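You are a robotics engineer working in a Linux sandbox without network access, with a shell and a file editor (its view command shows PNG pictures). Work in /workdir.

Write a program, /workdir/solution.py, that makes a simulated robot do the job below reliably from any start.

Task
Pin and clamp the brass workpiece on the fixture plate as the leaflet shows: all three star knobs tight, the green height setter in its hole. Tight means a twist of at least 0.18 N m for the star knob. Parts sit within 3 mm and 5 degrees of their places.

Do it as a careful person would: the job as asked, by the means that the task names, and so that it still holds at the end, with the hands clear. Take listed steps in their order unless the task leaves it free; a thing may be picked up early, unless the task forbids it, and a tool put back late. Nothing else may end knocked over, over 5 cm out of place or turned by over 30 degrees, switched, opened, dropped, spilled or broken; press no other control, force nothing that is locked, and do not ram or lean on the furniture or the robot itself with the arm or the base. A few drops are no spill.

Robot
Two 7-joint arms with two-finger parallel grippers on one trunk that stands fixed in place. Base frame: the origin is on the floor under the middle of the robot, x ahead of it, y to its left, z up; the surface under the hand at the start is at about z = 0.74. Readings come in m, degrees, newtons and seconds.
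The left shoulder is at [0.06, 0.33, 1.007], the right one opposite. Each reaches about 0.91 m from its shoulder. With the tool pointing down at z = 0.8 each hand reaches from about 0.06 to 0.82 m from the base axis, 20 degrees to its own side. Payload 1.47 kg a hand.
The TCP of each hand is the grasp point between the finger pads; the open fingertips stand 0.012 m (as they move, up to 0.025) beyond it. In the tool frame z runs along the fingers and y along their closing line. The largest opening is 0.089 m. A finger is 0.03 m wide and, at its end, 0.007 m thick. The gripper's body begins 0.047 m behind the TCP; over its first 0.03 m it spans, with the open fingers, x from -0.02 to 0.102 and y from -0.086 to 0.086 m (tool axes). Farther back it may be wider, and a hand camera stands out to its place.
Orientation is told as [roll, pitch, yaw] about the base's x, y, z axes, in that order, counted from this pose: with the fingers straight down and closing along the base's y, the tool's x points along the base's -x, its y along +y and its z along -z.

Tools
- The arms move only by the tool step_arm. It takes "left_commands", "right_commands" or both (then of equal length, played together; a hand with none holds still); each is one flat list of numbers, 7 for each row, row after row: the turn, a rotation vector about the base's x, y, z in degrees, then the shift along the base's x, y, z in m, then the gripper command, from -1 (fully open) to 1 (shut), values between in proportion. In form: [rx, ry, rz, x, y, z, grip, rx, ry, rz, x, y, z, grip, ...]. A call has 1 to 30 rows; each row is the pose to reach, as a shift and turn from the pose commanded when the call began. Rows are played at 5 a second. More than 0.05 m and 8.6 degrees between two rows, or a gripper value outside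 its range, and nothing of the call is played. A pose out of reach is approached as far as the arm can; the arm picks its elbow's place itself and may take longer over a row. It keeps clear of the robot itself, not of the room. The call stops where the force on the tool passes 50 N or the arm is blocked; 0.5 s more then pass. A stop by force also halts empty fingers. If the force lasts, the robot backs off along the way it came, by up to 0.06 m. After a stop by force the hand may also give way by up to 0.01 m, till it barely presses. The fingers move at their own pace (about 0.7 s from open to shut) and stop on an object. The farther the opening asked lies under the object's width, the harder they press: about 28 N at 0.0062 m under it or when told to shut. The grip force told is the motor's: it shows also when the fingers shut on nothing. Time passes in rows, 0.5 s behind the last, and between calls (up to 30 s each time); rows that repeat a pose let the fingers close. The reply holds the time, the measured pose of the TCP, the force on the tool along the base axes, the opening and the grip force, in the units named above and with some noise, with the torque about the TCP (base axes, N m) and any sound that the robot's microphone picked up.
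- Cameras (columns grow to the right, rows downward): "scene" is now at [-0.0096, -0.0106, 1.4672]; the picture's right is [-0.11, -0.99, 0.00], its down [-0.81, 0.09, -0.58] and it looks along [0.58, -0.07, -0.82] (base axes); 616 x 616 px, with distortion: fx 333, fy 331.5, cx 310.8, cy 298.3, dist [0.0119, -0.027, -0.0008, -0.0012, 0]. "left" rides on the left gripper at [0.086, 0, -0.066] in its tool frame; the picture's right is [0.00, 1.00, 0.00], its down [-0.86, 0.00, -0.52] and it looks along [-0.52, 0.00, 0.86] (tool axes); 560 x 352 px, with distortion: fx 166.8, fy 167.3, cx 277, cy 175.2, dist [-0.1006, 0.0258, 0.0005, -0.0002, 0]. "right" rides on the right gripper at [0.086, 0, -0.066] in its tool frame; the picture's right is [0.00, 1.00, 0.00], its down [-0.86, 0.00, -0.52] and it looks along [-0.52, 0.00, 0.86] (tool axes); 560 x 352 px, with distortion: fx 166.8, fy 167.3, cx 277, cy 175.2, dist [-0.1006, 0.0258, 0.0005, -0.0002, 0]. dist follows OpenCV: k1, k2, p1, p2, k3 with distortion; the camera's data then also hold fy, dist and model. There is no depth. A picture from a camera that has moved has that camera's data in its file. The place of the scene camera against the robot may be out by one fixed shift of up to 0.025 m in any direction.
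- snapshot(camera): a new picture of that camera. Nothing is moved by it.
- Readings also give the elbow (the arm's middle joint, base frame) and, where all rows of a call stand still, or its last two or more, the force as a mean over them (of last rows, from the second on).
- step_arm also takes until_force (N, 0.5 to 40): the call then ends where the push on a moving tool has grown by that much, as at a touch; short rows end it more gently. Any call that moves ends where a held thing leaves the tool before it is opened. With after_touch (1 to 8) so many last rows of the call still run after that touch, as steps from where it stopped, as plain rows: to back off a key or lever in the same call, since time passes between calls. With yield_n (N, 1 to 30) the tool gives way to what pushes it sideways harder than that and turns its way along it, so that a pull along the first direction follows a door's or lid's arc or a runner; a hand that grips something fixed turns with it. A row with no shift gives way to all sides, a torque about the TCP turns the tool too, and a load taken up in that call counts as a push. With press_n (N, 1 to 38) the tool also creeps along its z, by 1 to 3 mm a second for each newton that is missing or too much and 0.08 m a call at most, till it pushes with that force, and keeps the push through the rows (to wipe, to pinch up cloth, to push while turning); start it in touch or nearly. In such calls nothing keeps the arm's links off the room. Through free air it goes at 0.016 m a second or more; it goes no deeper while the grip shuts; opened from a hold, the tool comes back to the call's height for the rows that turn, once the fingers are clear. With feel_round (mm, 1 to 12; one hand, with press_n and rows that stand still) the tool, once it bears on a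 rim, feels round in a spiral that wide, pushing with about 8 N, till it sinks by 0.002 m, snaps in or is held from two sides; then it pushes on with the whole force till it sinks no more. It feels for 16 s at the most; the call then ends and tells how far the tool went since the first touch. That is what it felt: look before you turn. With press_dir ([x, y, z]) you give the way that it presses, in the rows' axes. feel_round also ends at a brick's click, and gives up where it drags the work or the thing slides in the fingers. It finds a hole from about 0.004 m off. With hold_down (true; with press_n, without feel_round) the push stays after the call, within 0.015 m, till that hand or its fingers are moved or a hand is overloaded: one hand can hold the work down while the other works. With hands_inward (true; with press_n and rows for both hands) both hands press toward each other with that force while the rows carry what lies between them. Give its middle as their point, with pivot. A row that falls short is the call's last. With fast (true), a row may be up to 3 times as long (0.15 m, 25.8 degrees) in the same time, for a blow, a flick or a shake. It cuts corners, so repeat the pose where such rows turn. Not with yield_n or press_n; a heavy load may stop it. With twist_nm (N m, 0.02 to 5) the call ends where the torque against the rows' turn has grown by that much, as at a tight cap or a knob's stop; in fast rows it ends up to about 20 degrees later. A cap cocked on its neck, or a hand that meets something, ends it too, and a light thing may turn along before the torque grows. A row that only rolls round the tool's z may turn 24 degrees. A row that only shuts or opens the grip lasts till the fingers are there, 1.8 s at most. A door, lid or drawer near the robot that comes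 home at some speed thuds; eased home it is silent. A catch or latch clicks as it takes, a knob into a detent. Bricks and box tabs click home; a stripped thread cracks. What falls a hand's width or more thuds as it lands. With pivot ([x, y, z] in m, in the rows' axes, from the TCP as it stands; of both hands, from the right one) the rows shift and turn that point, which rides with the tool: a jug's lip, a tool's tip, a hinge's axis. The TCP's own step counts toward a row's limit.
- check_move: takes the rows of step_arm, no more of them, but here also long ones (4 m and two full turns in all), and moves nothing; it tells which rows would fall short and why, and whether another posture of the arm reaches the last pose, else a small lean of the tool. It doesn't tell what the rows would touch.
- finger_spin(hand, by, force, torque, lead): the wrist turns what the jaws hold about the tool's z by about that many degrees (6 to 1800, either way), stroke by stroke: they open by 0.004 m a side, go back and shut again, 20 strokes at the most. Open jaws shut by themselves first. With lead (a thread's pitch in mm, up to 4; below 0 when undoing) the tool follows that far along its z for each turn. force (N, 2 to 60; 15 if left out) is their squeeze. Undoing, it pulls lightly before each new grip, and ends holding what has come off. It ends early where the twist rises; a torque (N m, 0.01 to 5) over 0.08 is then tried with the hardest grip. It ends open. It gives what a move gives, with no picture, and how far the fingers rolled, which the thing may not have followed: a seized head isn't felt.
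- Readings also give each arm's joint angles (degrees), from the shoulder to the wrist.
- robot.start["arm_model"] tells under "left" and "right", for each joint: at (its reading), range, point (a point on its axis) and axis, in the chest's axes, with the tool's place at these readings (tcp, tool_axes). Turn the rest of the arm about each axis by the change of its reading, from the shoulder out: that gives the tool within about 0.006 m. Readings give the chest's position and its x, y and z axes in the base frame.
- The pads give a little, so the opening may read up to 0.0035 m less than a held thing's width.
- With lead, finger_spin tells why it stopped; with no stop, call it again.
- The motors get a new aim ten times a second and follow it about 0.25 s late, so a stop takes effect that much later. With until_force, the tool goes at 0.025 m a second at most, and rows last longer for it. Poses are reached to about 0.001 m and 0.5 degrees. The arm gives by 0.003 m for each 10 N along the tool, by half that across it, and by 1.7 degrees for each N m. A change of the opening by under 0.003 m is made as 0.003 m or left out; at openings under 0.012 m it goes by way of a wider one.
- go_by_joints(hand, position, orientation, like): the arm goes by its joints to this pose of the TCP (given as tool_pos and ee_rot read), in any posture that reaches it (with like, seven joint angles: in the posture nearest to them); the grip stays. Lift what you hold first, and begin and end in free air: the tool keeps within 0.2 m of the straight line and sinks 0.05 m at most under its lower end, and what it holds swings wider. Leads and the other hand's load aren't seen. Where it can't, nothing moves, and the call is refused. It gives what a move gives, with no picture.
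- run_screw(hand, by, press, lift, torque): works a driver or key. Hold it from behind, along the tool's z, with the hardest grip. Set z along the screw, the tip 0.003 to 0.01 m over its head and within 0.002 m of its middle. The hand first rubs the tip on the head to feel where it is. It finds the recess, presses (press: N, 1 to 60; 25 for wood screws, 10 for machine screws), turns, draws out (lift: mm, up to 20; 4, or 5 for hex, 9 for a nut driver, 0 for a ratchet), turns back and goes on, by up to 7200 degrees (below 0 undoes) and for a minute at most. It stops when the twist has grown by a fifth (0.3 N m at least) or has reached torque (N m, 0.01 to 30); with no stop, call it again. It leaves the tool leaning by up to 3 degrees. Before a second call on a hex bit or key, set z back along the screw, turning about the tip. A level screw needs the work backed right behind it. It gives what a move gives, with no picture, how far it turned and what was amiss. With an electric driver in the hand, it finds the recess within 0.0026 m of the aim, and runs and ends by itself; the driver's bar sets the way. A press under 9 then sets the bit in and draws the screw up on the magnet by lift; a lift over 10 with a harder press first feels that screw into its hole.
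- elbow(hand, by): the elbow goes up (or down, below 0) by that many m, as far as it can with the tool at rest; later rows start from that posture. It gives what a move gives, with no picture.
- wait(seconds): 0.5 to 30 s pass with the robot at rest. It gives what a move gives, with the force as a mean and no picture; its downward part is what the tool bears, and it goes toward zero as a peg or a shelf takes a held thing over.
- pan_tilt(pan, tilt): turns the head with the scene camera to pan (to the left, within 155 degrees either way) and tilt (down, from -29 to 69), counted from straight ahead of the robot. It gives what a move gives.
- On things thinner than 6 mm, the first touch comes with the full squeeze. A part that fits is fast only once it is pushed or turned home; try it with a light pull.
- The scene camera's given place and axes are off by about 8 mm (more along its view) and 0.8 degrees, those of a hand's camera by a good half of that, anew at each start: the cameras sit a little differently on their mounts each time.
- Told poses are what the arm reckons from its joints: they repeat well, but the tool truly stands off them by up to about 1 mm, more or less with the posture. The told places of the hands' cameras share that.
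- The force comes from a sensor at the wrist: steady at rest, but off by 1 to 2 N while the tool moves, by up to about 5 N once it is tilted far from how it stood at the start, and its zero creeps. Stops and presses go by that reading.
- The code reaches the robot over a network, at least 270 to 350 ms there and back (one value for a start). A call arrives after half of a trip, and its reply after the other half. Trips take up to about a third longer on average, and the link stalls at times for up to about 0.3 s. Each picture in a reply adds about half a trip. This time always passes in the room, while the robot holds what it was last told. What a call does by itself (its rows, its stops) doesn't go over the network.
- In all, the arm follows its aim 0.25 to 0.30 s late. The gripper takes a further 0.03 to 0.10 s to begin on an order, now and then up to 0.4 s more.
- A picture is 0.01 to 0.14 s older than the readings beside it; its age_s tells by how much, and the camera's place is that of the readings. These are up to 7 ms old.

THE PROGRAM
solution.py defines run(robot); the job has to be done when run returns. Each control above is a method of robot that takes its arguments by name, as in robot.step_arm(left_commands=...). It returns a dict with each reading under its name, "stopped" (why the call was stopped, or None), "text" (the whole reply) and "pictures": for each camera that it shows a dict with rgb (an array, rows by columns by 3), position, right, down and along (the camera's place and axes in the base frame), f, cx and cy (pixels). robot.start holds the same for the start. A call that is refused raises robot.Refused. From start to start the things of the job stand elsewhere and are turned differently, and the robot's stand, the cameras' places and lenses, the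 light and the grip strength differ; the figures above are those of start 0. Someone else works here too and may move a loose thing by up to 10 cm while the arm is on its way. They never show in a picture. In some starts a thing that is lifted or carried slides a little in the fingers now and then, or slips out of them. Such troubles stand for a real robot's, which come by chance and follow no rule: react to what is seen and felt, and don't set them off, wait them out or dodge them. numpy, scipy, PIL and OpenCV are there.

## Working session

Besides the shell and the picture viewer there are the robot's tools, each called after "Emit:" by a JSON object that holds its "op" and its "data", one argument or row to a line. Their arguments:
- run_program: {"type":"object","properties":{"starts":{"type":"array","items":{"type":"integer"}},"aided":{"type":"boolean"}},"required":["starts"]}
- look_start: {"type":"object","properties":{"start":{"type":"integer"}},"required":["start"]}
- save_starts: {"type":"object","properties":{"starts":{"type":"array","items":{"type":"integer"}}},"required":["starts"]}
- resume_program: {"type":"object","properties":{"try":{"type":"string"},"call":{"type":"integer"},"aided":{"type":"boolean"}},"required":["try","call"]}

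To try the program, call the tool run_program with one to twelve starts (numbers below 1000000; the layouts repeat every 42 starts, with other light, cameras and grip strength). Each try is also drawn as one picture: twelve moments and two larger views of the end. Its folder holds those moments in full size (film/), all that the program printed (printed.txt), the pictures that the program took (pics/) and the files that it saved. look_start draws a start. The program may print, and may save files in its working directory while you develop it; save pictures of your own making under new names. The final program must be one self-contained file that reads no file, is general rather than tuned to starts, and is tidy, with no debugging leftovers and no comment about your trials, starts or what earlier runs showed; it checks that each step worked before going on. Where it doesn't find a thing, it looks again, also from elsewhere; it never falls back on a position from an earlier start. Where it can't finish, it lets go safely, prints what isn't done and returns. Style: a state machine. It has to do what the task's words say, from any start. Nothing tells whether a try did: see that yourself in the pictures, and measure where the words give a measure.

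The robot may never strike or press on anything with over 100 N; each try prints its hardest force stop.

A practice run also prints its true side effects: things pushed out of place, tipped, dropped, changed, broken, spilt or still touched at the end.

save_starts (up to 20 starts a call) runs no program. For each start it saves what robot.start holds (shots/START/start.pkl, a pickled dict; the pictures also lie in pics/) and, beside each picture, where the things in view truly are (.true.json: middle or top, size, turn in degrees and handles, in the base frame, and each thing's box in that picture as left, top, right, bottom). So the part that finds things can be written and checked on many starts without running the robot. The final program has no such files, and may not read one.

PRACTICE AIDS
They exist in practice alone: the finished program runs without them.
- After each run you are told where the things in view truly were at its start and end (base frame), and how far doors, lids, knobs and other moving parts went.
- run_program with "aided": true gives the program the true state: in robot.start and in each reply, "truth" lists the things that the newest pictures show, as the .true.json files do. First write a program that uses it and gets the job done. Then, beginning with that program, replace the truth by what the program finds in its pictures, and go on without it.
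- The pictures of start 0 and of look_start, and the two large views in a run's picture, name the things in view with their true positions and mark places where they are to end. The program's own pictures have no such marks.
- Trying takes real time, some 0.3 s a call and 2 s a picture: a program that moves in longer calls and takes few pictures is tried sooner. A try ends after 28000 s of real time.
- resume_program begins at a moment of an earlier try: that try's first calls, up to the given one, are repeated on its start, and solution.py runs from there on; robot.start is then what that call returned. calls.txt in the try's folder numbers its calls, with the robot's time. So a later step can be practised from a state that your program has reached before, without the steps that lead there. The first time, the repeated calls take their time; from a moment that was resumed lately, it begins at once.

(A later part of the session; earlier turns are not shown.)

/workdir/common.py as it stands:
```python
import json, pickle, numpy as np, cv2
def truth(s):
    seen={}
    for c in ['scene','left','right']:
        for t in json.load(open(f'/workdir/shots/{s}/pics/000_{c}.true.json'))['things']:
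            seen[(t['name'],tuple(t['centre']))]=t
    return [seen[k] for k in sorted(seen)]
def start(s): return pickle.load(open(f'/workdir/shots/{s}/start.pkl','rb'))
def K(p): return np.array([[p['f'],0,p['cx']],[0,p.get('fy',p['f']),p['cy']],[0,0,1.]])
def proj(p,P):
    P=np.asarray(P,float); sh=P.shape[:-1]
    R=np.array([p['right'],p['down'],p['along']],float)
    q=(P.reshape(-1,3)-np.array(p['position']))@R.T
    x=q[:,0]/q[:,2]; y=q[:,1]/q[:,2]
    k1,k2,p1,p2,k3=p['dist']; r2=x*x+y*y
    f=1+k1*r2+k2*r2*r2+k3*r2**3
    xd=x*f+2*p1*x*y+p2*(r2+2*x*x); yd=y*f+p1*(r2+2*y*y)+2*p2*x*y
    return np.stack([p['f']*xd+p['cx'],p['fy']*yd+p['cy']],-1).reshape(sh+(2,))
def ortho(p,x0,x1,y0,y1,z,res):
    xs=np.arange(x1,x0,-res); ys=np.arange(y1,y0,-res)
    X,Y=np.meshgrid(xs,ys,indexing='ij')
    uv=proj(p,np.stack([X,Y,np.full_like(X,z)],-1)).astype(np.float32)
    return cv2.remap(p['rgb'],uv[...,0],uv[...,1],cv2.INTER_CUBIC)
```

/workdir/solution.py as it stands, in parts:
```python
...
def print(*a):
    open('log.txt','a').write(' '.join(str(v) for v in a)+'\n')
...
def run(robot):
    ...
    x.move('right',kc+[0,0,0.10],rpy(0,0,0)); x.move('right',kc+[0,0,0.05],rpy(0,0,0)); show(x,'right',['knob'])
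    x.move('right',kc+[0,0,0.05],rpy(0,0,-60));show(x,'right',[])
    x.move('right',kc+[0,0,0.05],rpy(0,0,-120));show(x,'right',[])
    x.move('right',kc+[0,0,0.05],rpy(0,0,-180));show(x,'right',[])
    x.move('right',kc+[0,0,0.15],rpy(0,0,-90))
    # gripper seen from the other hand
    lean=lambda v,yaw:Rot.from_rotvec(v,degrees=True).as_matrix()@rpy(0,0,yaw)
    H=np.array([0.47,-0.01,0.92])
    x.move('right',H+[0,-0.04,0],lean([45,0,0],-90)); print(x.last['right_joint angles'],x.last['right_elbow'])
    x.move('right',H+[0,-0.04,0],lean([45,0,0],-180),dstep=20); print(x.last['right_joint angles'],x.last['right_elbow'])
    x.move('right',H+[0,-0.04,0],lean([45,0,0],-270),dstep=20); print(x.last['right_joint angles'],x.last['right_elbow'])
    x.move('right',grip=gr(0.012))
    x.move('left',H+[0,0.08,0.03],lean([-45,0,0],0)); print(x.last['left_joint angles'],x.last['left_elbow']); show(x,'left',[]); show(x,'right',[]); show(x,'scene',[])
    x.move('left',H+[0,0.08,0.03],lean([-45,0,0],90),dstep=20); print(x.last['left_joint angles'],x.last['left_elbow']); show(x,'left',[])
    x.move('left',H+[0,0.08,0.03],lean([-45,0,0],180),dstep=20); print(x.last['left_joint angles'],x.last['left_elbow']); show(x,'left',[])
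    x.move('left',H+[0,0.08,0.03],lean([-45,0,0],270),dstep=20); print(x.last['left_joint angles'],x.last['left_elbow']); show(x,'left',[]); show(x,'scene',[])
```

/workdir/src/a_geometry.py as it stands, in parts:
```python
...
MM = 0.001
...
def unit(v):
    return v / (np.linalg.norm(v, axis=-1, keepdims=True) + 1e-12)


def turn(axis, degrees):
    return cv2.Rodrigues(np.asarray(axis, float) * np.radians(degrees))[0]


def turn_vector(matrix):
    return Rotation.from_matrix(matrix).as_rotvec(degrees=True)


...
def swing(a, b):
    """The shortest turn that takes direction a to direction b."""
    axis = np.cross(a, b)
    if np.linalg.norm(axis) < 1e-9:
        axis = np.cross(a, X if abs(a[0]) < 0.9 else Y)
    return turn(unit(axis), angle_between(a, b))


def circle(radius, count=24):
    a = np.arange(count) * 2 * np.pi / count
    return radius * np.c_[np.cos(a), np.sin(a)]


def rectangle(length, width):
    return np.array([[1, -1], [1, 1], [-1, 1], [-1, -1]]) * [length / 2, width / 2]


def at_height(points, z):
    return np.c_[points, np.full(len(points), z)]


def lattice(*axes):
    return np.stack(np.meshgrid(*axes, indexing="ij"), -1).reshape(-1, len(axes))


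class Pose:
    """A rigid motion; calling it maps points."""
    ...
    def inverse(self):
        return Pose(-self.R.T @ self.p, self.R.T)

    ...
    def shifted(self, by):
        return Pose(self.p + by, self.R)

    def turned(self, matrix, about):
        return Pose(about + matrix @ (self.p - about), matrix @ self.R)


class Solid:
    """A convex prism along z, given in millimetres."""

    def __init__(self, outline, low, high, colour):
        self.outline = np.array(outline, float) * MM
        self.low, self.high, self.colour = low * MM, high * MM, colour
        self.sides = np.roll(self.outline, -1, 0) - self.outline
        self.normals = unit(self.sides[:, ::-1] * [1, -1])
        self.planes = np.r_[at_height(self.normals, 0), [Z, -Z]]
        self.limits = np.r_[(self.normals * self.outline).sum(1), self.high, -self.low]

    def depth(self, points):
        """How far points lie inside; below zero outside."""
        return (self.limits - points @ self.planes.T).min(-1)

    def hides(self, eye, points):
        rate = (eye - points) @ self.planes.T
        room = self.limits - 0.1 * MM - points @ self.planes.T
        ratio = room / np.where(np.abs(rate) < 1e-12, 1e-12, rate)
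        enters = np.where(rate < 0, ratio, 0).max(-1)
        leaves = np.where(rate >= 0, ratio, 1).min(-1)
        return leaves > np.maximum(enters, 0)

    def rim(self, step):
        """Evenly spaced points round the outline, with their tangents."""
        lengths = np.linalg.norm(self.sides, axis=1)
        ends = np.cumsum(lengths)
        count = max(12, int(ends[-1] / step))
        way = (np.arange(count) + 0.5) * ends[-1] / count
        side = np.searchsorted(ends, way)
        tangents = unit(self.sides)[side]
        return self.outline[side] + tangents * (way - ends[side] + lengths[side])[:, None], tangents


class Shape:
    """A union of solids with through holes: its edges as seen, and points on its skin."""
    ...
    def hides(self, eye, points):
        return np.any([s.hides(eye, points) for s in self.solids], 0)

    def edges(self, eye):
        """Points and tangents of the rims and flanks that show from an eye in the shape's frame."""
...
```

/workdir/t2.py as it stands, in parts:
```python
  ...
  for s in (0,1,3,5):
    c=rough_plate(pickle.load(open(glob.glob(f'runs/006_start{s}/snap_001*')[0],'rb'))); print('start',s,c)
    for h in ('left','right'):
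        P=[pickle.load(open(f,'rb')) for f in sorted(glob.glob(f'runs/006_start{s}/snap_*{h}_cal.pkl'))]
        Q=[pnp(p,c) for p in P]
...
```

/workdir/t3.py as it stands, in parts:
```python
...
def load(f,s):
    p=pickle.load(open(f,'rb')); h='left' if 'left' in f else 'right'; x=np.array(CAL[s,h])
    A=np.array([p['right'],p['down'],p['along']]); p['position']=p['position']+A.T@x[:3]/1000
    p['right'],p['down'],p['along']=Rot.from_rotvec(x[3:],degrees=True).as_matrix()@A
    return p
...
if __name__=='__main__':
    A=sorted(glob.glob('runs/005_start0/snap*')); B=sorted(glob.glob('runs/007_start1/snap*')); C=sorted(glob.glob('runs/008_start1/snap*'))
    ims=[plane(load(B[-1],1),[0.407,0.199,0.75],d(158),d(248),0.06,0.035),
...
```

View /workdir/v/a.png

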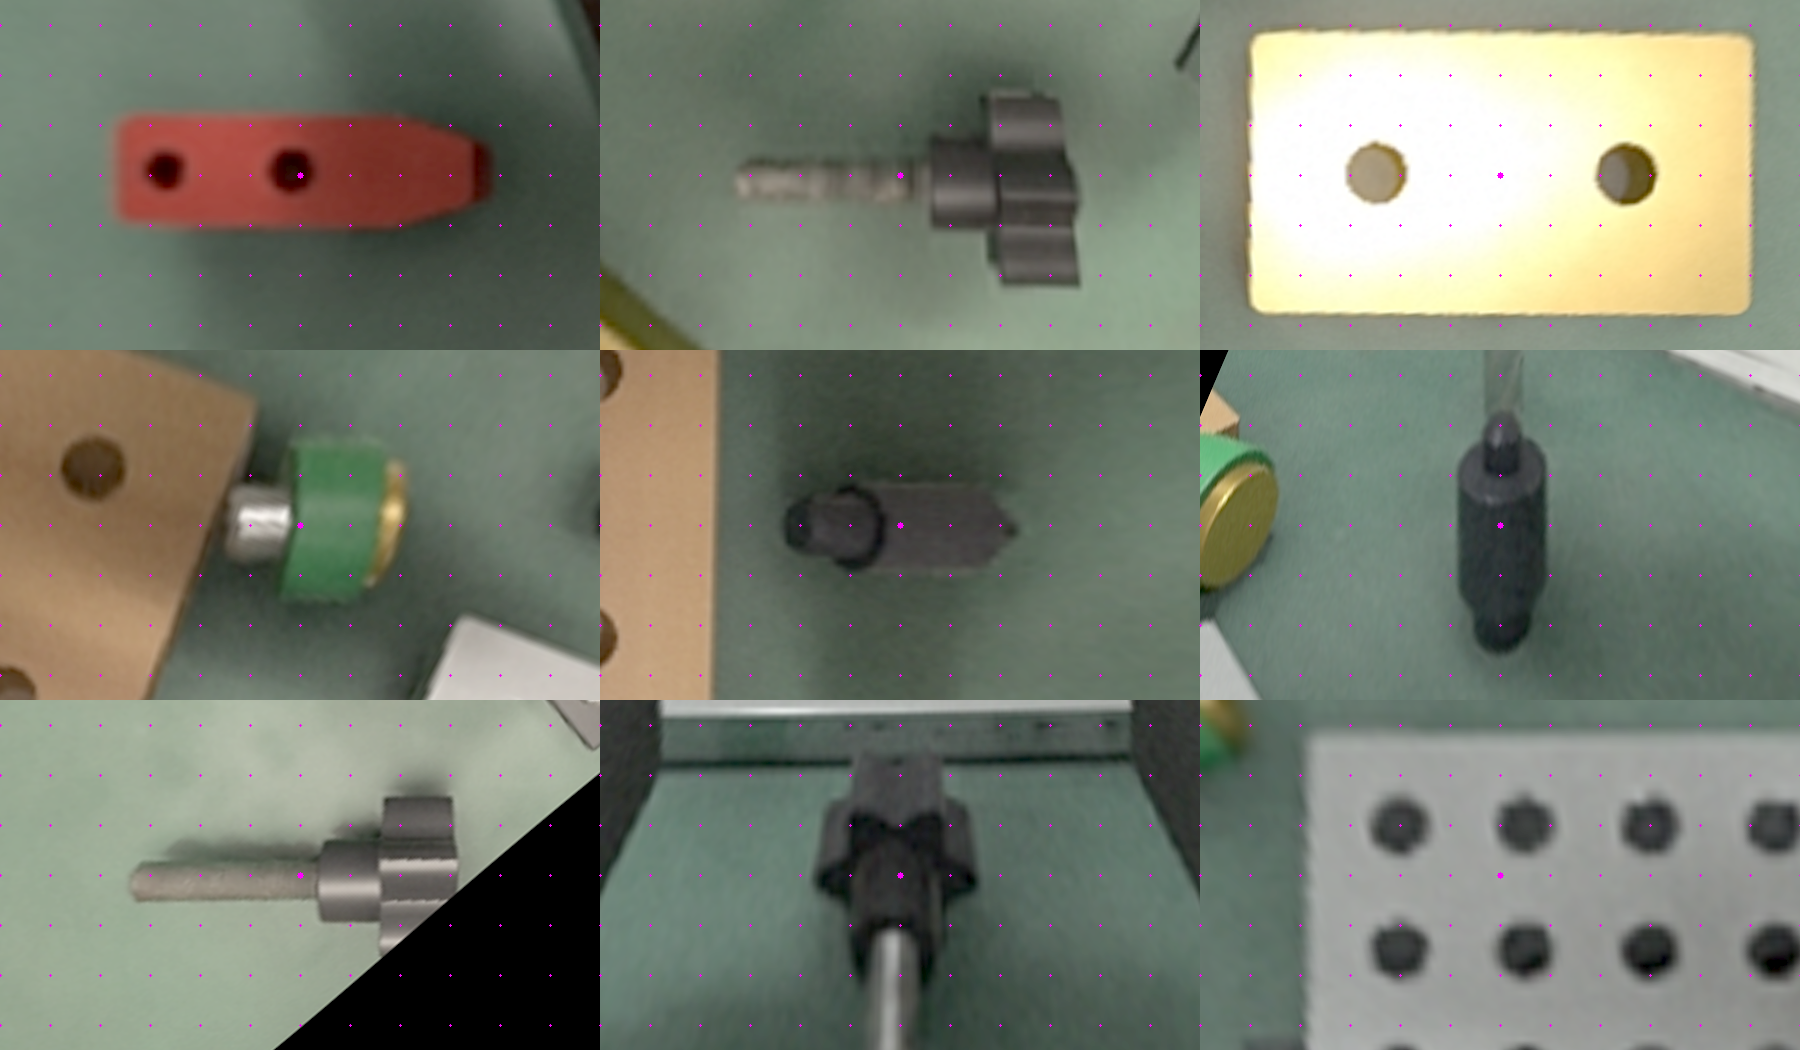

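```bash
cd /workdir; python3 - <<'E'
s=open('src/a_geometry.py').read()
old=s[s.index("    def hides(self, eye, points):\n        rate"):s.index("    def rim(self")]
new='''    def entry(self, eye, rays, inset=0.0):
        """The multiples of the rays from the eye at which they enter; infinite for a miss."""
        rate = rays @ self.planes.T
        ratio = (self.limits - inset - self.planes @ eye) / np.where(np.abs(rate) < 1e-12, 1e-12, rate)
        enters = np.where(rate < 0, ratio, 0).max(-1)
        leaves = np.where(rate >= 0, ratio, np.inf).min(-1)
        return np.where(leaves > np.maximum(enters, 0), enters, np.inf)

    @property
    def corners(self):
        return np.r_[at_height(self.outline, self.low), at_height(self.outline, self.high)]

'''
s=s.replace(old,new).replace("return np.any([s.hides(eye, points) for s in self.solids], 0)","return np.any([s.entry(eye, points - eye, 0.1 * MM) < 1 for s in self.solids], 0)")
s=s.replace("def __init__(self, outline, low, high, colour):","def __init__(self, outline, low, high, colour=0):")
open('src/a_geometry.py','w').write(s)
E
cat > src/b_shapes.py <<'E'


# ---------------------------------------------------------------- the kit and the gripper

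BENCH, BLACK, STEEL, RED, BRASS, BROWN, GREEN, WHITE = range(8)
PITCH = 25
INSERTS = [(1, 1), (1, 7), (3, 4)]
PLATE_HEIGHT = 16 * MM


def hole(row, column):
    """A hole's place on the plate in millimetres: rows from the robot, columns from the left."""
    return (row - 2) * PITCH, (4 - column) * PITCH


def turned_part(name, *sections, extra=()):
    solids = [Solid(circle(d / 2), low, high, colour) for d, low, high, colour in sections]
    return Shape(name, solids + list(extra), round_=True)


def star_arm(degrees):
    outline = np.array([[16.2, -1.5], [16.2, 1.5], [12, 4.2], [-12, 4.2], [-16.2, 1.5], [-16.2, -1.5],
                        [-12, -4.2], [12, -4.2]])
    return Solid(outline @ turn(Z, degrees)[:2, :2].T, 50, 64, BLACK)


PIN = turned_part("dowel pin", (12, 1, 35, STEEL), (10, 0, 36, STEEL))
POST = turned_part("heel post", (9.5, 0, 2, BLACK), (11.7, 1.5, 12, BLACK), (18, 11, 33, BLACK),
                   (7, 32, 40, BLACK), (4.5, 39, 42, BLACK))
SETTER = turned_part("height setter", (11.7, 0.5, 12, STEEL), (26, 11, 28, GREEN), (20, 27, 31, BRASS))
KNOB = turned_part("star knob", (5, 0, 2, STEEL), (7.7, 1.5, 39, STEEL), (16, 38, 51, BLACK),
                   extra=[star_arm(a) for a in (0, 60, 120)])
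BOARD = Shape("spoil board", [Solid(rectangle(100, 56), 0, 12, BROWN)], [(25, 0, 6.3), (-25, 0, 6.3)], 3)
WORKPIECE = Shape("workpiece", [Solid(rectangle(100, 56), 0, 10, BRASS)], [(25, 0, 6.3), (-25, 0, 6.3)], 3)
CLAMP = Shape("strap clamp", [Solid([[-9.5, -11], [47, -11], [61.5, -6], [61.5, 6], [47, 11], [-9.5, 11]],
                                    0, 10, RED)], [(0, 0, 3.9), (25, 0, 4.5)], 2.5)
PLATE = Shape("fixture plate", [Solid(rectangle(136, 237), 0, 16, WHITE)],
              [(*hole(*h), 4 if h in INSERTS else 6.1) for h in itertools.product(range(5), range(9))], 3)
LUG = Shape("plate lug", [Solid(rectangle(26, 22), 0, 4, BLACK), Solid(circle(5, 8), 3, 9, STEEL)], step=3)
PIN_HOLDER = Shape("pin holder", [Solid(rectangle(150, 96), 0, 16, BROWN)],
                   [(x, y, 6.3) for x in (-48, 0, 48) for y in (-24, 24)], 3)
KNOB_HOLDER = Shape("knob holder", [Solid(rectangle(156, 46), 0, 38, BROWN)],
                    [(x, 0, 4.5) for x in (-58, 0, 58)], 3)

FULL_OPENING = 0.0889
FINGER_HALF_WIDTH = 0.015


def fingertip(opening):
    """How far the fingertips stand beyond the TCP; the linkage swings them out as it shuts."""
    return np.sqrt(0.055 ** 2 - (opening / 2 - 0.009) ** 2) - 0.0299


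def gripper_boxes(opening):
    """Boxes round fingers, linkage, body, camera and wrist: low and high corners in the tool frame."""
    h, t = opening / 2 / MM, fingertip(opening) / MM
    finger = [((-15.5, h, t - 18), (15.5, h + 7.5, t)),
              ((-16, h, t - 42), (16, h + 13, t - 18)),
              ((-18, h, t - 52), (18, h + 24, t - 42)),
              ((-18, h, t - 72), (18, h + 36, t - 52)),
              ((-19, 0, -105), (19, h + 43, t - 68))]
    mirrored = [((a[0], -b[1], a[2]), (b[0], -a[1], b[2])) for a, b in finger]
    body = [((-22, -52, -75), (22, 52, -47)),
            ((-39, -52, -150), (39, 52, -70)),
            ((-48, -48, -300), (48, 48, -150)),
            ((20, -22, -110), (104, 22, -48))]
    return np.array(finger + mirrored + body) * MM
E
cat > src/c_vision.py <<'E'


# ---------------------------------------------------------------- pictures

class View:
    """A picture with its camera, and a depth map of what may hide things in it."""

    def __init__(self, picture, mount=Pose()):
        self.told = Pose(picture["position"], np.transpose([picture[k] for k in ("right", "down", "along")]))
        self.camera = self.told @ mount
        self.focal = np.array([picture["f"], picture.get("fy", picture["f"])])
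        self.middle = np.array([picture["cx"], picture["cy"]])
        self.lens = np.array(picture.get("dist", np.zeros(5)), float)
        self.rgb = np.asarray(picture["rgb"], np.uint8)
        self.size = np.array(self.rgb.shape[1::-1])
        self.depth = np.full(self.size[::-1] // 2, np.inf, np.float32)
        self.grippers = []

    def project(self, points):
        local = (points - self.camera.p) @ self.camera.R
        xy = local[..., :2] / np.maximum(local[..., 2:], 1e-3)
        k1, k2, p1, p2, k3 = self.lens
        r2 = np.minimum((xy ** 2).sum(-1, keepdims=True), 9)
        bent = xy * (1 + r2 * (k1 + r2 * (k2 + r2 * k3)) + 2 * (xy @ [p2, p1])[..., None]) + r2 * [p2, p1]
        return np.clip(bent * self.focal + self.middle, -1e4, 1e4)

    def rays(self, pixels):
        matrix = np.array([[self.focal[0], 0, self.middle[0]], [0, self.focal[1], self.middle[1]], [0, 0, 1]])
        xy = cv2.undistortPointsIter(np.asarray(pixels, float).reshape(-1, 1, 2), matrix, self.lens, None, None,
                                     (cv2.TERM_CRITERIA_COUNT, 12, 0))
        return unit(at_height(xy[:, 0], 1)) @ self.camera.R.T

    @staticmethod
    def sample(image, pixels, how=cv2.INTER_LINEAR):
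        flat = pixels.reshape(-1, 2).astype(np.float32)
        padded = np.r_[flat, np.zeros((1024 - len(flat) % 1024, 2), np.float32)].reshape(-1, 1024, 2)
        values = cv2.remap(image, padded, None, how, borderMode=cv2.BORDER_REPLICATE)
        return values.reshape(-1, *image.shape[2:])[:len(flat)].reshape(*pixels.shape[:-1], *image.shape[2:])

    def cover(self, solids, pose):
        """Notes that these solids hide what lies behind them."""
        eye = pose.inverse(self.camera.p)
        for solid in solids:
            corners = pose(solid.corners)
            ahead = (corners - self.camera.p) @ self.camera.axis > 5 * MM
            if not ahead.any() or solid.depth(eye) > 0:
                continue
            low, high = np.zeros(2, int), self.size // 2
            if ahead.all():
                pixels = self.project(corners) / 2
                spare = 2 + 0.1 * np.ptp(pixels, axis=0).max()
                low = np.clip(pixels.min(0) - spare, low, high).astype(int)
                high = np.clip(pixels.max(0) + spare, low, high).astype(int)
            if (high > low).all():
                v, u = lattice(np.arange(low[1], high[1]), np.arange(low[0], high[0])).T
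                rays = self.half_rays()[v, u] @ (self.camera.R.T @ pose.R)
                self.depth[v, u] = np.minimum(self.depth[v, u], solid.entry(eye, rays))

    known_rays = {}

    def half_rays(self):
        key = (*self.focal, *self.middle)
        if key not in self.known_rays:
            pixels = lattice(*(np.arange(n) * 2 + 0.5 for n in self.depth.shape))[:, ::-1]
            self.known_rays[key] = (self.rays(pixels) @ self.camera.R).reshape(*self.depth.shape, 3)
        return self.known_rays[key]

    def shows(self, points, pixels=None):
        pixels = self.project(points) if pixels is None else pixels
        inside = ((pixels > 4) & (pixels < self.size - 5)).all(-1)
        distance = np.linalg.norm(points - self.camera.p, axis=-1)
        return inside & (distance < self.sample(self.depth, (pixels - 0.5) / 2, cv2.INTER_NEAREST) + 3 * MM)

    def outline(self, shape, pose):
        """The shape's visible edge points, their pixels, and the edges' normals in the picture."""
        points, tangents = shape.edges(pose.inverse(self.camera.p))
        points, tangents = pose(points), tangents @ pose.R.T
        pixels = self.project(points)
        normals = unit(self.project(points + 0.1 * MM * tangents) - pixels)[:, ::-1] * [1, -1]
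        return points, pixels, normals

    def find_edges(self, pixels, normals, reach):
        """Per point, the offset along its normal to the likeliest edge, and that edge's weight."""
        steps = np.arange(-reach - 1, reach + 1.01, 0.5)
        smooth = cv2.GaussianBlur(self.rgb.astype(np.float32), (0, 0), 0.6)
        profile = self.sample(smooth, pixels[:, None] + steps[:, None] * normals[:, None], cv2.INTER_CUBIC)
        slope = np.linalg.norm(profile[:, 2:] - profile[:, :-2], axis=-1)
        before, here, after = slope[:, :-2], slope[:, 1:-1], slope[:, 2:]
        peaks = np.where((here >= before) & (here > after), here, 0)
        best = (np.sqrt(peaks) * np.exp(-0.5 * (steps[2:-2] / reach * 1.3) ** 2)).argmax(1)
        before, here, after, peak = (a[np.arange(len(best)), best] for a in (before, here, after, peaks))
        offset = steps[2:-2][best] + 0.25 * (after - before) / np.maximum(2 * here - before - after, 1e-3)
        contrast = peak / (profile.mean((1, 2)) + 25)
        return np.clip(offset, -reach, reach), np.clip((contrast - 0.04) / 0.15, 0, 1)


def refine(shape, pose, views, slack, reaches=(4, 3, 2, 1.5), basis=np.eye(3)):
    """Fits a shape's pose to the edges in the views.

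    slack holds the expected errors of the given pose along and about the basis' axes,
    in millimetres and degrees.
    """
    scale = np.r_[np.array(slack[:3]) * MM, np.radians(slack[3:])]
    moved = np.zeros(6)
    for reach in reaches:
        centre, terms = pose(shape.centre), []
        for view in views:
            points, pixels, normals = view.outline(shape, pose)
            seen = view.shows(points, pixels)
            if seen.sum() < 6:
                continue
            points, pixels, normals = points[seen], pixels[seen], normals[seen]
            offset, weight = view.find_edges(pixels, normals, reach)
            pull = np.stack([((view.project(points + 1e-5 * e) - pixels) * normals).sum(1) / 1e-5
                             for e in np.eye(3)], 1)
            per_pixel = min(1.0, shape.step * view.focal[0] / np.linalg.norm(centre - view.camera.p) / 2)
            terms.append(np.c_[np.c_[pull @ basis, np.cross(points - centre, pull) @ basis] * scale,
                               offset, weight * per_pixel])
        if not terms:
            break
        terms = np.concatenate(terms)
        jacobian, offset, weight = terms[:, :6], terms[:, 6], terms[:, 7]
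        step = np.zeros(6)
        for spread in (reach / 1.5, reach / 2.5, reach / 4):
            w = weight / (1 + ((offset - jacobian @ step) / spread) ** 2) ** 2 / 0.7 ** 2
            step = np.linalg.solve((jacobian.T * w) @ jacobian + np.eye(6), (jacobian.T * w) @ offset - moved)
        moved += step
        step *= scale
        pose = pose.turned(cv2.Rodrigues(basis @ step[3:])[0], centre).shifted(basis @ step[:3])
    return pose


def edge_support(shape, pose, view):
    """How many of the shape's edge points show in a view, and what share lies on edges there."""
    points, pixels, normals = view.outline(shape, pose)
    seen = view.shows(points, pixels)
    if not seen.any():
        return 0, 0.0
    offset, weight = view.find_edges(pixels[seen], normals[seen], 2)
    return seen.sum(), float(np.mean(weight * np.exp(-0.5 * (offset / 0.8) ** 2)))


def plan_view(view, image, centre, half, step):
    """The image laid out on a level patch round a centre; also the patch's points."""
    xs, ys = (np.arange(-round(h / step), round(h / step) + 1) * step for h in half)
    points = (at_height(lattice(xs, ys), 0) + centre).reshape(len(xs), len(ys), 3)
    return view.sample(image, view.project(points)), points


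def match_plate(view, centre, reach, step, rises, yaws):
    """Matches the plate's pattern of holes and inserts round a guess of its top's middle."""
    grey = np.log(view.rgb.astype(np.float32).min(2) + 10)
    colour = view.rgb.astype(np.float32)
    yellow = (colour[..., 0] - colour[..., 2]) / (colour.sum(2) + 30)
    half = np.array([0.085, 0.130])
    detail = lambda image: image - cv2.GaussianBlur(image, (0, 0), 10 * MM / step)
    best = (-1, None)
    for rise, yaw in itertools.product(rises, yaws):
        flat = plan_view(view, grey, np.zeros(3), half, step)[1] @ turn(Z, yaw)
        gaps = np.linalg.norm(flat[:, :, None, :2] - PLATE.holes[:, :2], axis=-1)
        face = (PLATE.solids[0].depth(flat + 5 * MM * Z) > 0) & (gaps.min(-1) > 6 * MM)
        inserts = gaps[..., PLATE.holes[:, 2] < 5 * MM].min(-1) < 8 * MM
        score = 0
        for image, pattern, weight in ((grey, face, 0.7), (yellow, inserts, 0.3)):
            patch, points = plan_view(view, image, centre + rise * Z, half + reach, step)
            score = score + weight * cv2.matchTemplate(detail(patch), detail(pattern.astype(np.float32)),
                                                       cv2.TM_CCOEFF_NORMED)
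        i, j = np.unravel_index(score.argmax(), score.shape)
        if score[i, j] > best[0]:
            top = points[i + face.shape[0] // 2, j + face.shape[1] // 2]
            best = (score[i, j], Pose(top - PLATE_HEIGHT * Z, turn(Z, yaw)))
    return best


def calibrate(sightings):
    """From (told camera pose, plate pose in that camera) pairs: the camera's mount error and the plate's pose."""
    first = sightings[0][0] @ sightings[0][1]

    def unpack(x):
        return (Pose(x[:3] * MM, cv2.Rodrigues(np.radians(x[3:6]))[0]),
                Pose(first.p + x[6:9] * MM, turn(Z, x[9])))

    def misfit(x):
        mount, plate = unpack(x)
        seen = [told @ mount @ relative for told, relative in sightings]
        errors = [np.r_[(s.p - plate.p) / MM, 2 * turn_vector(s.R @ plate.R.T)] for s in seen]
        return np.r_[np.ravel(errors), x[:3] / 40, x[3:6] / 4]

    result = least_squares(misfit, np.zeros(10), loss="soft_l1", f_scale=0.5)
    return (*unpack(result.x), np.abs(result.fun[:-6]).reshape(-1, 6).max(1))
E
cat > src/d_motion.py <<'E'


# ---------------------------------------------------------------- arms

DOWN = np.diag([-1.0, 1.0, -1.0])
MAX_STRETCH = 0.641
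MAX_ROLL = 174


class Trouble(Exception):
    """A step did not go as planned."""


def tool_axes(direction, yaw):
    return swing(-Z, direction) @ turn(Z, yaw) @ DOWN


def yaw_of(axes):
    upright = swing(axes[:, 2], -Z) @ axes @ DOWN
    return np.degrees(np.arctan2(upright[1, 0], upright[0, 0]))


def wrapped(degrees):
    return (degrees + 180) % 360 - 180


class Hand:
    """One arm with its gripper and camera. Poses are in the frame in which the plate was measured."""

    def __init__(self, link, name):
        self.link, self.name = link, name
        self.side = 1 if name == "left" else -1
        model = link.robot.start["arm_model"][name]
        self.shoulder = np.array(link.reading["chest position"]) + model["point"][0]
        self.bias = np.zeros(3)
        self.mount = Pose()
        self.aim = self.told
        self.grip = -1.0
        self.part = None
        self.in_hand = None

    def read(self, what):
        return np.array(self.link.reading[f"{self.name}_{what}"], float)

    @property
    def told(self):
        return Pose(self.read("tool_pos"), Rotation.from_euler("xyz", self.read("ee_rot"), True).as_matrix() @ DOWN)

    @property
    def pose(self):
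        return self.told.shifted(self.bias)

    @property
    def goal(self):
        return self.aim.shifted(self.bias)

    @property
    def opening(self):
        return float(self.read("width"))

    def posture(self, pose):
        """For a tool pose: the distance from shoulder to wrist, and the last joint's angle, with the elbow a little out."""
        behind = pose.p - 0.247 * pose.axis
        elbow = self.shoulder + 0.2 * Z
        for _ in range(3):
            inward = unit(np.cross(pose.axis, np.cross(elbow - behind, pose.axis)))
            line = behind + 0.076 * inward - self.shoulder
            stretch = np.linalg.norm(line)
            along = min(0.297, (stretch ** 2 + 0.2977 ** 2 - 0.3512 ** 2) / (2 * stretch))
            up = turn(unit(line), -25 * self.side) @ unit(np.cross(line, np.cross(Z, line)))
            elbow = self.shoulder + along * unit(line) + np.sqrt(0.2977 ** 2 - along ** 2) * up
        x, y, _ = inward @ pose.R
        return stretch, self.side * np.degrees(np.arctan2(-y, -x))

    def strain(self, pose):
        """What a pose costs the arm; infinite where it is out of reach."""
        stretch, roll = self.posture(pose)
        if stretch > MAX_STRETCH or stretch < 0.25 or not -MAX_ROLL - 4 < roll < MAX_ROLL - 10:
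            return np.inf
        return max(0, stretch - 0.61) / 0.03 + max(0, abs(roll) - 150) / 30

    def unwound_yaw(self, pose, roll=None):
        roll = self.posture(pose)[1] if roll is None else roll
        outward = pose.p - self.shoulder
        near = np.degrees(np.arctan2(outward[1], outward[0])) + self.side * (roll + 165)
        return near + wrapped(yaw_of(pose.R) - near)

    def path(self, goals, pace=0.045, sweep=8.2):
        """Poses, one for each row, through the goals; the wrist turns the way its last joint allows."""
        poses, start = [], self.goal
        yaw = self.unwound_yaw(start, self.read("joint angles")[6])
        for goal in goals:
            end = self.unwound_yaw(goal)
            if np.linalg.norm(turn_vector(goal.R @ start.R.T)) < 12 and abs(self.posture(goal)[1]) > 165:
                end = yaw + wrapped(end - yaw)
            tip = turn_vector(swing(start.axis, goal.axis))
            count = max(1, int(np.ceil(np.linalg.norm(goal.p - start.p) / pace)),
                        int(np.ceil(np.hypot(np.linalg.norm(tip), end - yaw) / sweep)))
            while True:
                leg = [Pose(start.p + s * (goal.p - start.p),
                            tool_axes(turn(tip, s) @ start.axis, yaw + s * (end - yaw)))
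                       for s in np.arange(count + 1) / count]
                if max(np.linalg.norm(turn_vector(b.R @ a.R.T)) for a, b in zip(leg, leg[1:])) <= sweep + 0.1:
                    break
                count += 1
            poses += leg[1:]
            start, yaw = goal, end
        return poses

    def play(self, poses, **options):
        """Plays poses as rows; tells why the robot stopped, if it did."""
        poses = [p.shifted(-self.bias) for p in poses]
        while poses:
            rows = []
            for pose in poses[:30]:
                spin = turn_vector(pose.R @ self.aim.R.T)
                if np.linalg.norm(spin) > 170:
                    break
                rows.append([*spin, *(pose.p - self.aim.p), self.grip])
            reply = self.link.call("step_arm", **{f"{self.name}_commands": np.ravel(rows).tolist()}, **options)
            self.aim, poses = poses[len(rows) - 1], poses[len(rows):]
            if reply["stopped"]:
                self.aim = self.told
                return reply["stopped"]
        return None

    def move(self, *goals, opening=None, pace=0.045, settle=1):
        """Goes through free air to the goals."""
        if opening is not None:
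            self.grip = float(np.clip(1 - 2 * opening / FULL_OPENING, -1, 1))
        for _ in range(2):
            quick = self.part is None and pace > 0.04 and len(goals) == 1
            poses = self.path(goals, pace, 20 if quick else 8.2)
            stop = self.play(poses + poses[-1:] * settle, **({"fast": True} if quick else {}))
            if stop:
                raise Trouble(f"the {self.name} hand was {stop}")
            miss = self.told.p - self.aim.p
            if np.linalg.norm(miss) < 1.3 * MM and np.linalg.norm(turn_vector(self.told.R @ self.aim.R.T)) < 0.8:
                self.aim = self.aim.shifted(0.25 * miss).turned(turn(turn_vector(self.told.R @ self.aim.R.T), 0.3),
                                                                self.aim.p)
                return
            self.aim, goals = self.told, goals[-1:]
        if np.linalg.norm(self.pose.p - goals[-1].p) > 3 * MM:
            raise Trouble(f"the {self.name} hand fell short of a pose")

    def feel(self, goal, force, pace=0.005):
        """Goes straight towards a goal till the push grows by that force; tells whether it did."""
        stop = self.play(self.path([goal], pace), until_force=force)
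        if stop and "as much as was asked" not in stop:
            raise Trouble(f"the {self.name} hand was {stop}")
        return bool(stop)

    def set_opening(self, opening):
        self.grip = float(np.clip(1 - 2 * opening / FULL_OPENING, -1, 1))
        self.play([self.goal])

    def solids(self):
        boxes = gripper_boxes(self.opening)[:-1] / MM
        return [Solid(rectangle(*(b - a)[:2] + 2) + (a + b)[:2] / 2, a[2] - 1, b[2] + 1) for a, b in boxes]


class Link:
    """The robot's controls, with the newest readings."""

    def __init__(self, robot):
        self.robot = robot
        self.reading = robot.start

    def call(self, control, **arguments):
        try:
            reply = getattr(self.robot, control)(**arguments)
        except self.robot.Refused as refusal:
            raise Trouble(f"{control} was refused: {refusal}") from None
        if "left_tool_pos" in reply:
            self.reading = reply
        return reply
E
cat > dev_head.py <<'E'


# ---------------------------------------------------------------- DEV
import pickle, time, traceback, io
def log(*a):
    with open('log.txt','a') as f: f.write(' '.join(str(v) for v in a)+'\n')
np.set_printoptions(suppress=True, precision=4, linewidth=200)
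class Recorder:
    def __init__(s, robot):
        s._r=robot; s.Refused=robot.Refused; s.start=robot.start; s.n=0; s.clock=0
        s.f=open('calls.pkl','wb'); pickle.dump(('start',{},robot.start),s.f)
    def __getattr__(s,name):
        def call(**kw):
            try: rep=getattr(s._r,name)(**kw)
            except s.Refused as e:
                pickle.dump((name,kw,('refused',str(e))),s.f); log('REFUSED',name,e); raise
            s.n+=1; s.clock=rep.get('clock',s.clock)
            pickle.dump((name,kw,rep),s.f); s.f.flush()
            extra=[l for l in rep['text'].split('\n') if not l.startswith(('clock','left_','right_','chest','head','taken','left joints','right joints'))]
            if extra and name!='check_move': log(f'   [{s.n} t={s.clock}]',name,{k:v for k,v in kw.items() if 'commands' not in k},extra)
            return rep
        return call
E
cat > build.sh <<'E'
#!/bin/bash
# build.sh            -> final solution.py ; build.sh dev.py -> sources + dev helpers + that file
cd /workdir
cat src/*.py > core.py
if [ -z "$1" ]; then cp core.py solution.py; else cat core.py dev_head.py "$@" > solution.py; fi
python3 -c "import ast;ast.parse(open('solution.py').read())"
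E
chmod +x build.sh; ./build.sh; cat > t4.py <<'E'
from core import *
from common import start
import pickle,glob,time
np.set_printoptions(suppress=True, precision=4, linewidth=200)
class R: start=start(0)
L=Link(R); H={h:Hand(L,h) for h in ('left','right')}
for f in sorted(glob.glob('runs/006_start0/snap*'))[1:]+sorted(glob.glob('runs/008_start1/snap*'))[5:]:
    p=pickle.load(open(f,'rb')); h='left' if 'left' in f else 'right'
    if 'grip' in f or 'scene' in f: continue
    L.reading=p['state']; print(h,H[h].read('ee_rot'),np.round(H[h].posture(H[h].pose),3),H[h].read('joint angles')[[2,3,6]],round(H[h].unwound_yaw(H[h].pose)),round(H[h].unwound_yaw(H[h].pose,H[h].read('joint angles')[6])))
for s in (1,5):
    t=time.time()
    sc,pl=match_plate(View(pickle.load(open(glob.glob(f'runs/006_start{s}/snap_001*')[0],'rb'))),np.array([0.58,0,0.756]),np.array([.25,.35]),0.002,[0],[-4,0,4]); print(sc,pl.p,time.time()-t)
    for h in H:
        S=[]
        for f in sorted(glob.glob(f'runs/006_start{s}/snap_*{h}_cal.pkl')):
            p=pickle.load(open(f,'rb')); v=View(p); L.reading=p['state']
            sc,q=match_plate(v,pl.p+0.016*Z,0.04,0.002,[-0.012,-0.004,0.004,0.012],[0])
            v.cover(H[h].solids(),H[h].pose)
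            q=refine(PLATE,q,[v],[10,10,10,2,2,2],(4,3,2,1.5,1.5)); S.append((v.told,v.camera.inverse@q)); print('  %.2f %.2f'%(sc,edge_support(PLATE,q,v)[1]),end='')
        m,P,e=calibrate(S); print('\n',m.p*1000,turn_vector(m.R),P.p,turn_vector(P.R),e.round(2),time.time()-t)
E
python3 t4.py
```

```text
left [0.1 0.  0. ] [   0.301 -154.643] [ -60.2  145.2 -130.3] 0 0
left [0. 0. 0.] [   0.47 -160.49] [ -93.4  107.4 -140.8] 0 0
left [0.  0.1 0. ] [   0.601 -168.011] [-109.7   64.4 -152. ] 0 0
left [0.  0.1 0. ] [   0.386 -124.155] [ -77.5  128.3 -107.5] 0 0
left [0.  0.1 0. ] [   0.494 -131.139] [-108.4  101.4 -113.8] 0 0
left [ 0.  -0.2 60. ] [  0.494 -70.899] [-117.5  102.5  -58.7] 60 60
left [ -0.1   0.3 120.2] [  0.492 -10.827] [-120.8  103.2   -0.6] 120 120
left [  0.1  -0.5 179.8] [ 0.495 48.308] [-121.2  102.5   58.5] 180 180
left [ -0.2 -24.7   0.3] [   0.42  -106.647] [-98.1 118.8 -88.8] 0 0
left [-0.1 24.9  0. ] [   0.582 -141.743] [-102.    72.6 -120.5] 0 0
left [-30.1  -0.1  -0.2] [   0.424 -157.738] [ -93.3  116.5 -114.5] 0 0
left [ 0.2 -0.2  0.1] [   0.487 -129.947] [-102.9  102.  -107.4] 0 0
left [ 0.1 -0.2  0. ] [   0.466 -128.594] [-106.2  107.1 -105. ] 0 0
right [-0.1  0.   0. ] [   0.304 -151.924] [ -50.7  146.6 -140.7] 0 0
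right [-0.1  0.   0. ] [   0.473 -158.67 ] [-111.4  109.1 -152.5] 0 0
right [0.1 0.  0. ] [   0.602 -166.734] [-127.5   65.2 -156.1] 0 0
right [ 0.1 -0.1 -0.1] [   0.393 -122.495] [ -73.1  129.  -125. ] 0 0
right [-0.1  0.  -0.1] [   0.503 -130.043] [-121.1  100.  -119. ] 0 0
right [  0.    0.  -59.7] [  0.502 -70.443] [-119.5  100.   -58.6] -60 -60
right [   0.     0.1 -120. ] [  0.502 -10.173] [-119.8  100.2    1.5] -120 -120
right [ -0.1   0.1 179.7] [ 0.501 50.215] [-120.3  100.4   61.6] -180 -180
right [  0.2 -24.9   0.1] [   0.428 -106.012] [-98.5 116.7 -88.3] 0 0
right [-0.5 24.9 -0.4] [   0.591 -140.371] [-101.6   68.7 -119.5] 0 0
right [30.3 -0.1 -0.1] [   0.43  -156.011] [ -93.1  115.1 -112.4] 0 0
right [-0.2  0.3  0. ] [   0.498 -129.544] [-102.7   98.8 -106.8] 0 0
right [0.  0.  0.1] [   0.49  -126.708] [-106.5  100.9 -103.4] 0 0
left [-44.9   0.3  -0.1] [   0.364 -176.216] [ -82.1  135.3 -175.2] 0 0
right [ -0.4 -45.2  90.5] [ 0.359 91.063] [-122.9  132.1   66.2] -270 -270
left [ 0.2 44.8 90.8] [  0.361 -85.661] [ -77.6  134.  -100.2] 91 91
left [ 44.9   0.2 179.7] [0.363 3.537] [-66.4 132.3 -18. ] 180 180
left [  0.2 -44.8 -89.8] [ 0.362 93.985] [-58.  132.2  71. ] 270 270
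0.69994044 [ 0.546 -0.004  0.74 ] 0.15717506408691406
  0.73 0.86  0.74 0.90  0.73 0.90  0.74 0.90  0.82 0.90  0.68 0.88  0.72 0.89  0.69 0.88
 [-1.3213  0.7649 -9.214 ] [ 0.0663 -0.1767 -0.0166] [ 0.5689 -0.0116  0.7404] [ 0.      0.     -0.2654] [0.38 0.65 0.95 0.52 0.28 0.8  0.34 0.4 ] 1.1340112686157227
  0.77 0.92  0.78 0.93  0.70 0.92  0.72 0.93  0.75 0.94  0.72 0.93  0.76 0.93  0.73 0.94
 [-1.4443  0.2452  1.0992] [0.3776 0.0766 0.2378] [ 0.5681 -0.0113  0.7395] [ 0.      0.     -0.1711] [0.24 0.3  0.2  0.33 0.62 0.4  0.2  0.17] 2.061784029006958
0.53876466 [0.49  0.046 0.74 ] 0.1260390281677246
  0.77 0.89  0.75 0.89  0.70 0.88  0.70 0.87  0.75 0.90  0.69 0.88  0.74 0.89  0.72 0.89
 [ 0.8055 -2.9461  4.5022] [ 0.4229 -0.3417  0.2147] [0.5177 0.0393 0.7388] [0.     0.     0.0925] [0.41 0.69 0.96 0.94 0.67 1.08 0.67 0.15] 1.0796163082122803
  0.71 0.93  0.73 0.95  0.65 0.94  0.66 0.95  0.67 0.94  0.66 0.94  0.65 0.95  0.67 0.94
 [3.4194 0.9205 3.2834] [-0.1913  0.3764  0.5153] [0.5192 0.0401 0.7401] [ 0.      0.     -0.0026] [0.12 0.22 0.38 0.26 0.18 0.35 0.22 0.09] 2.044675588607788
```

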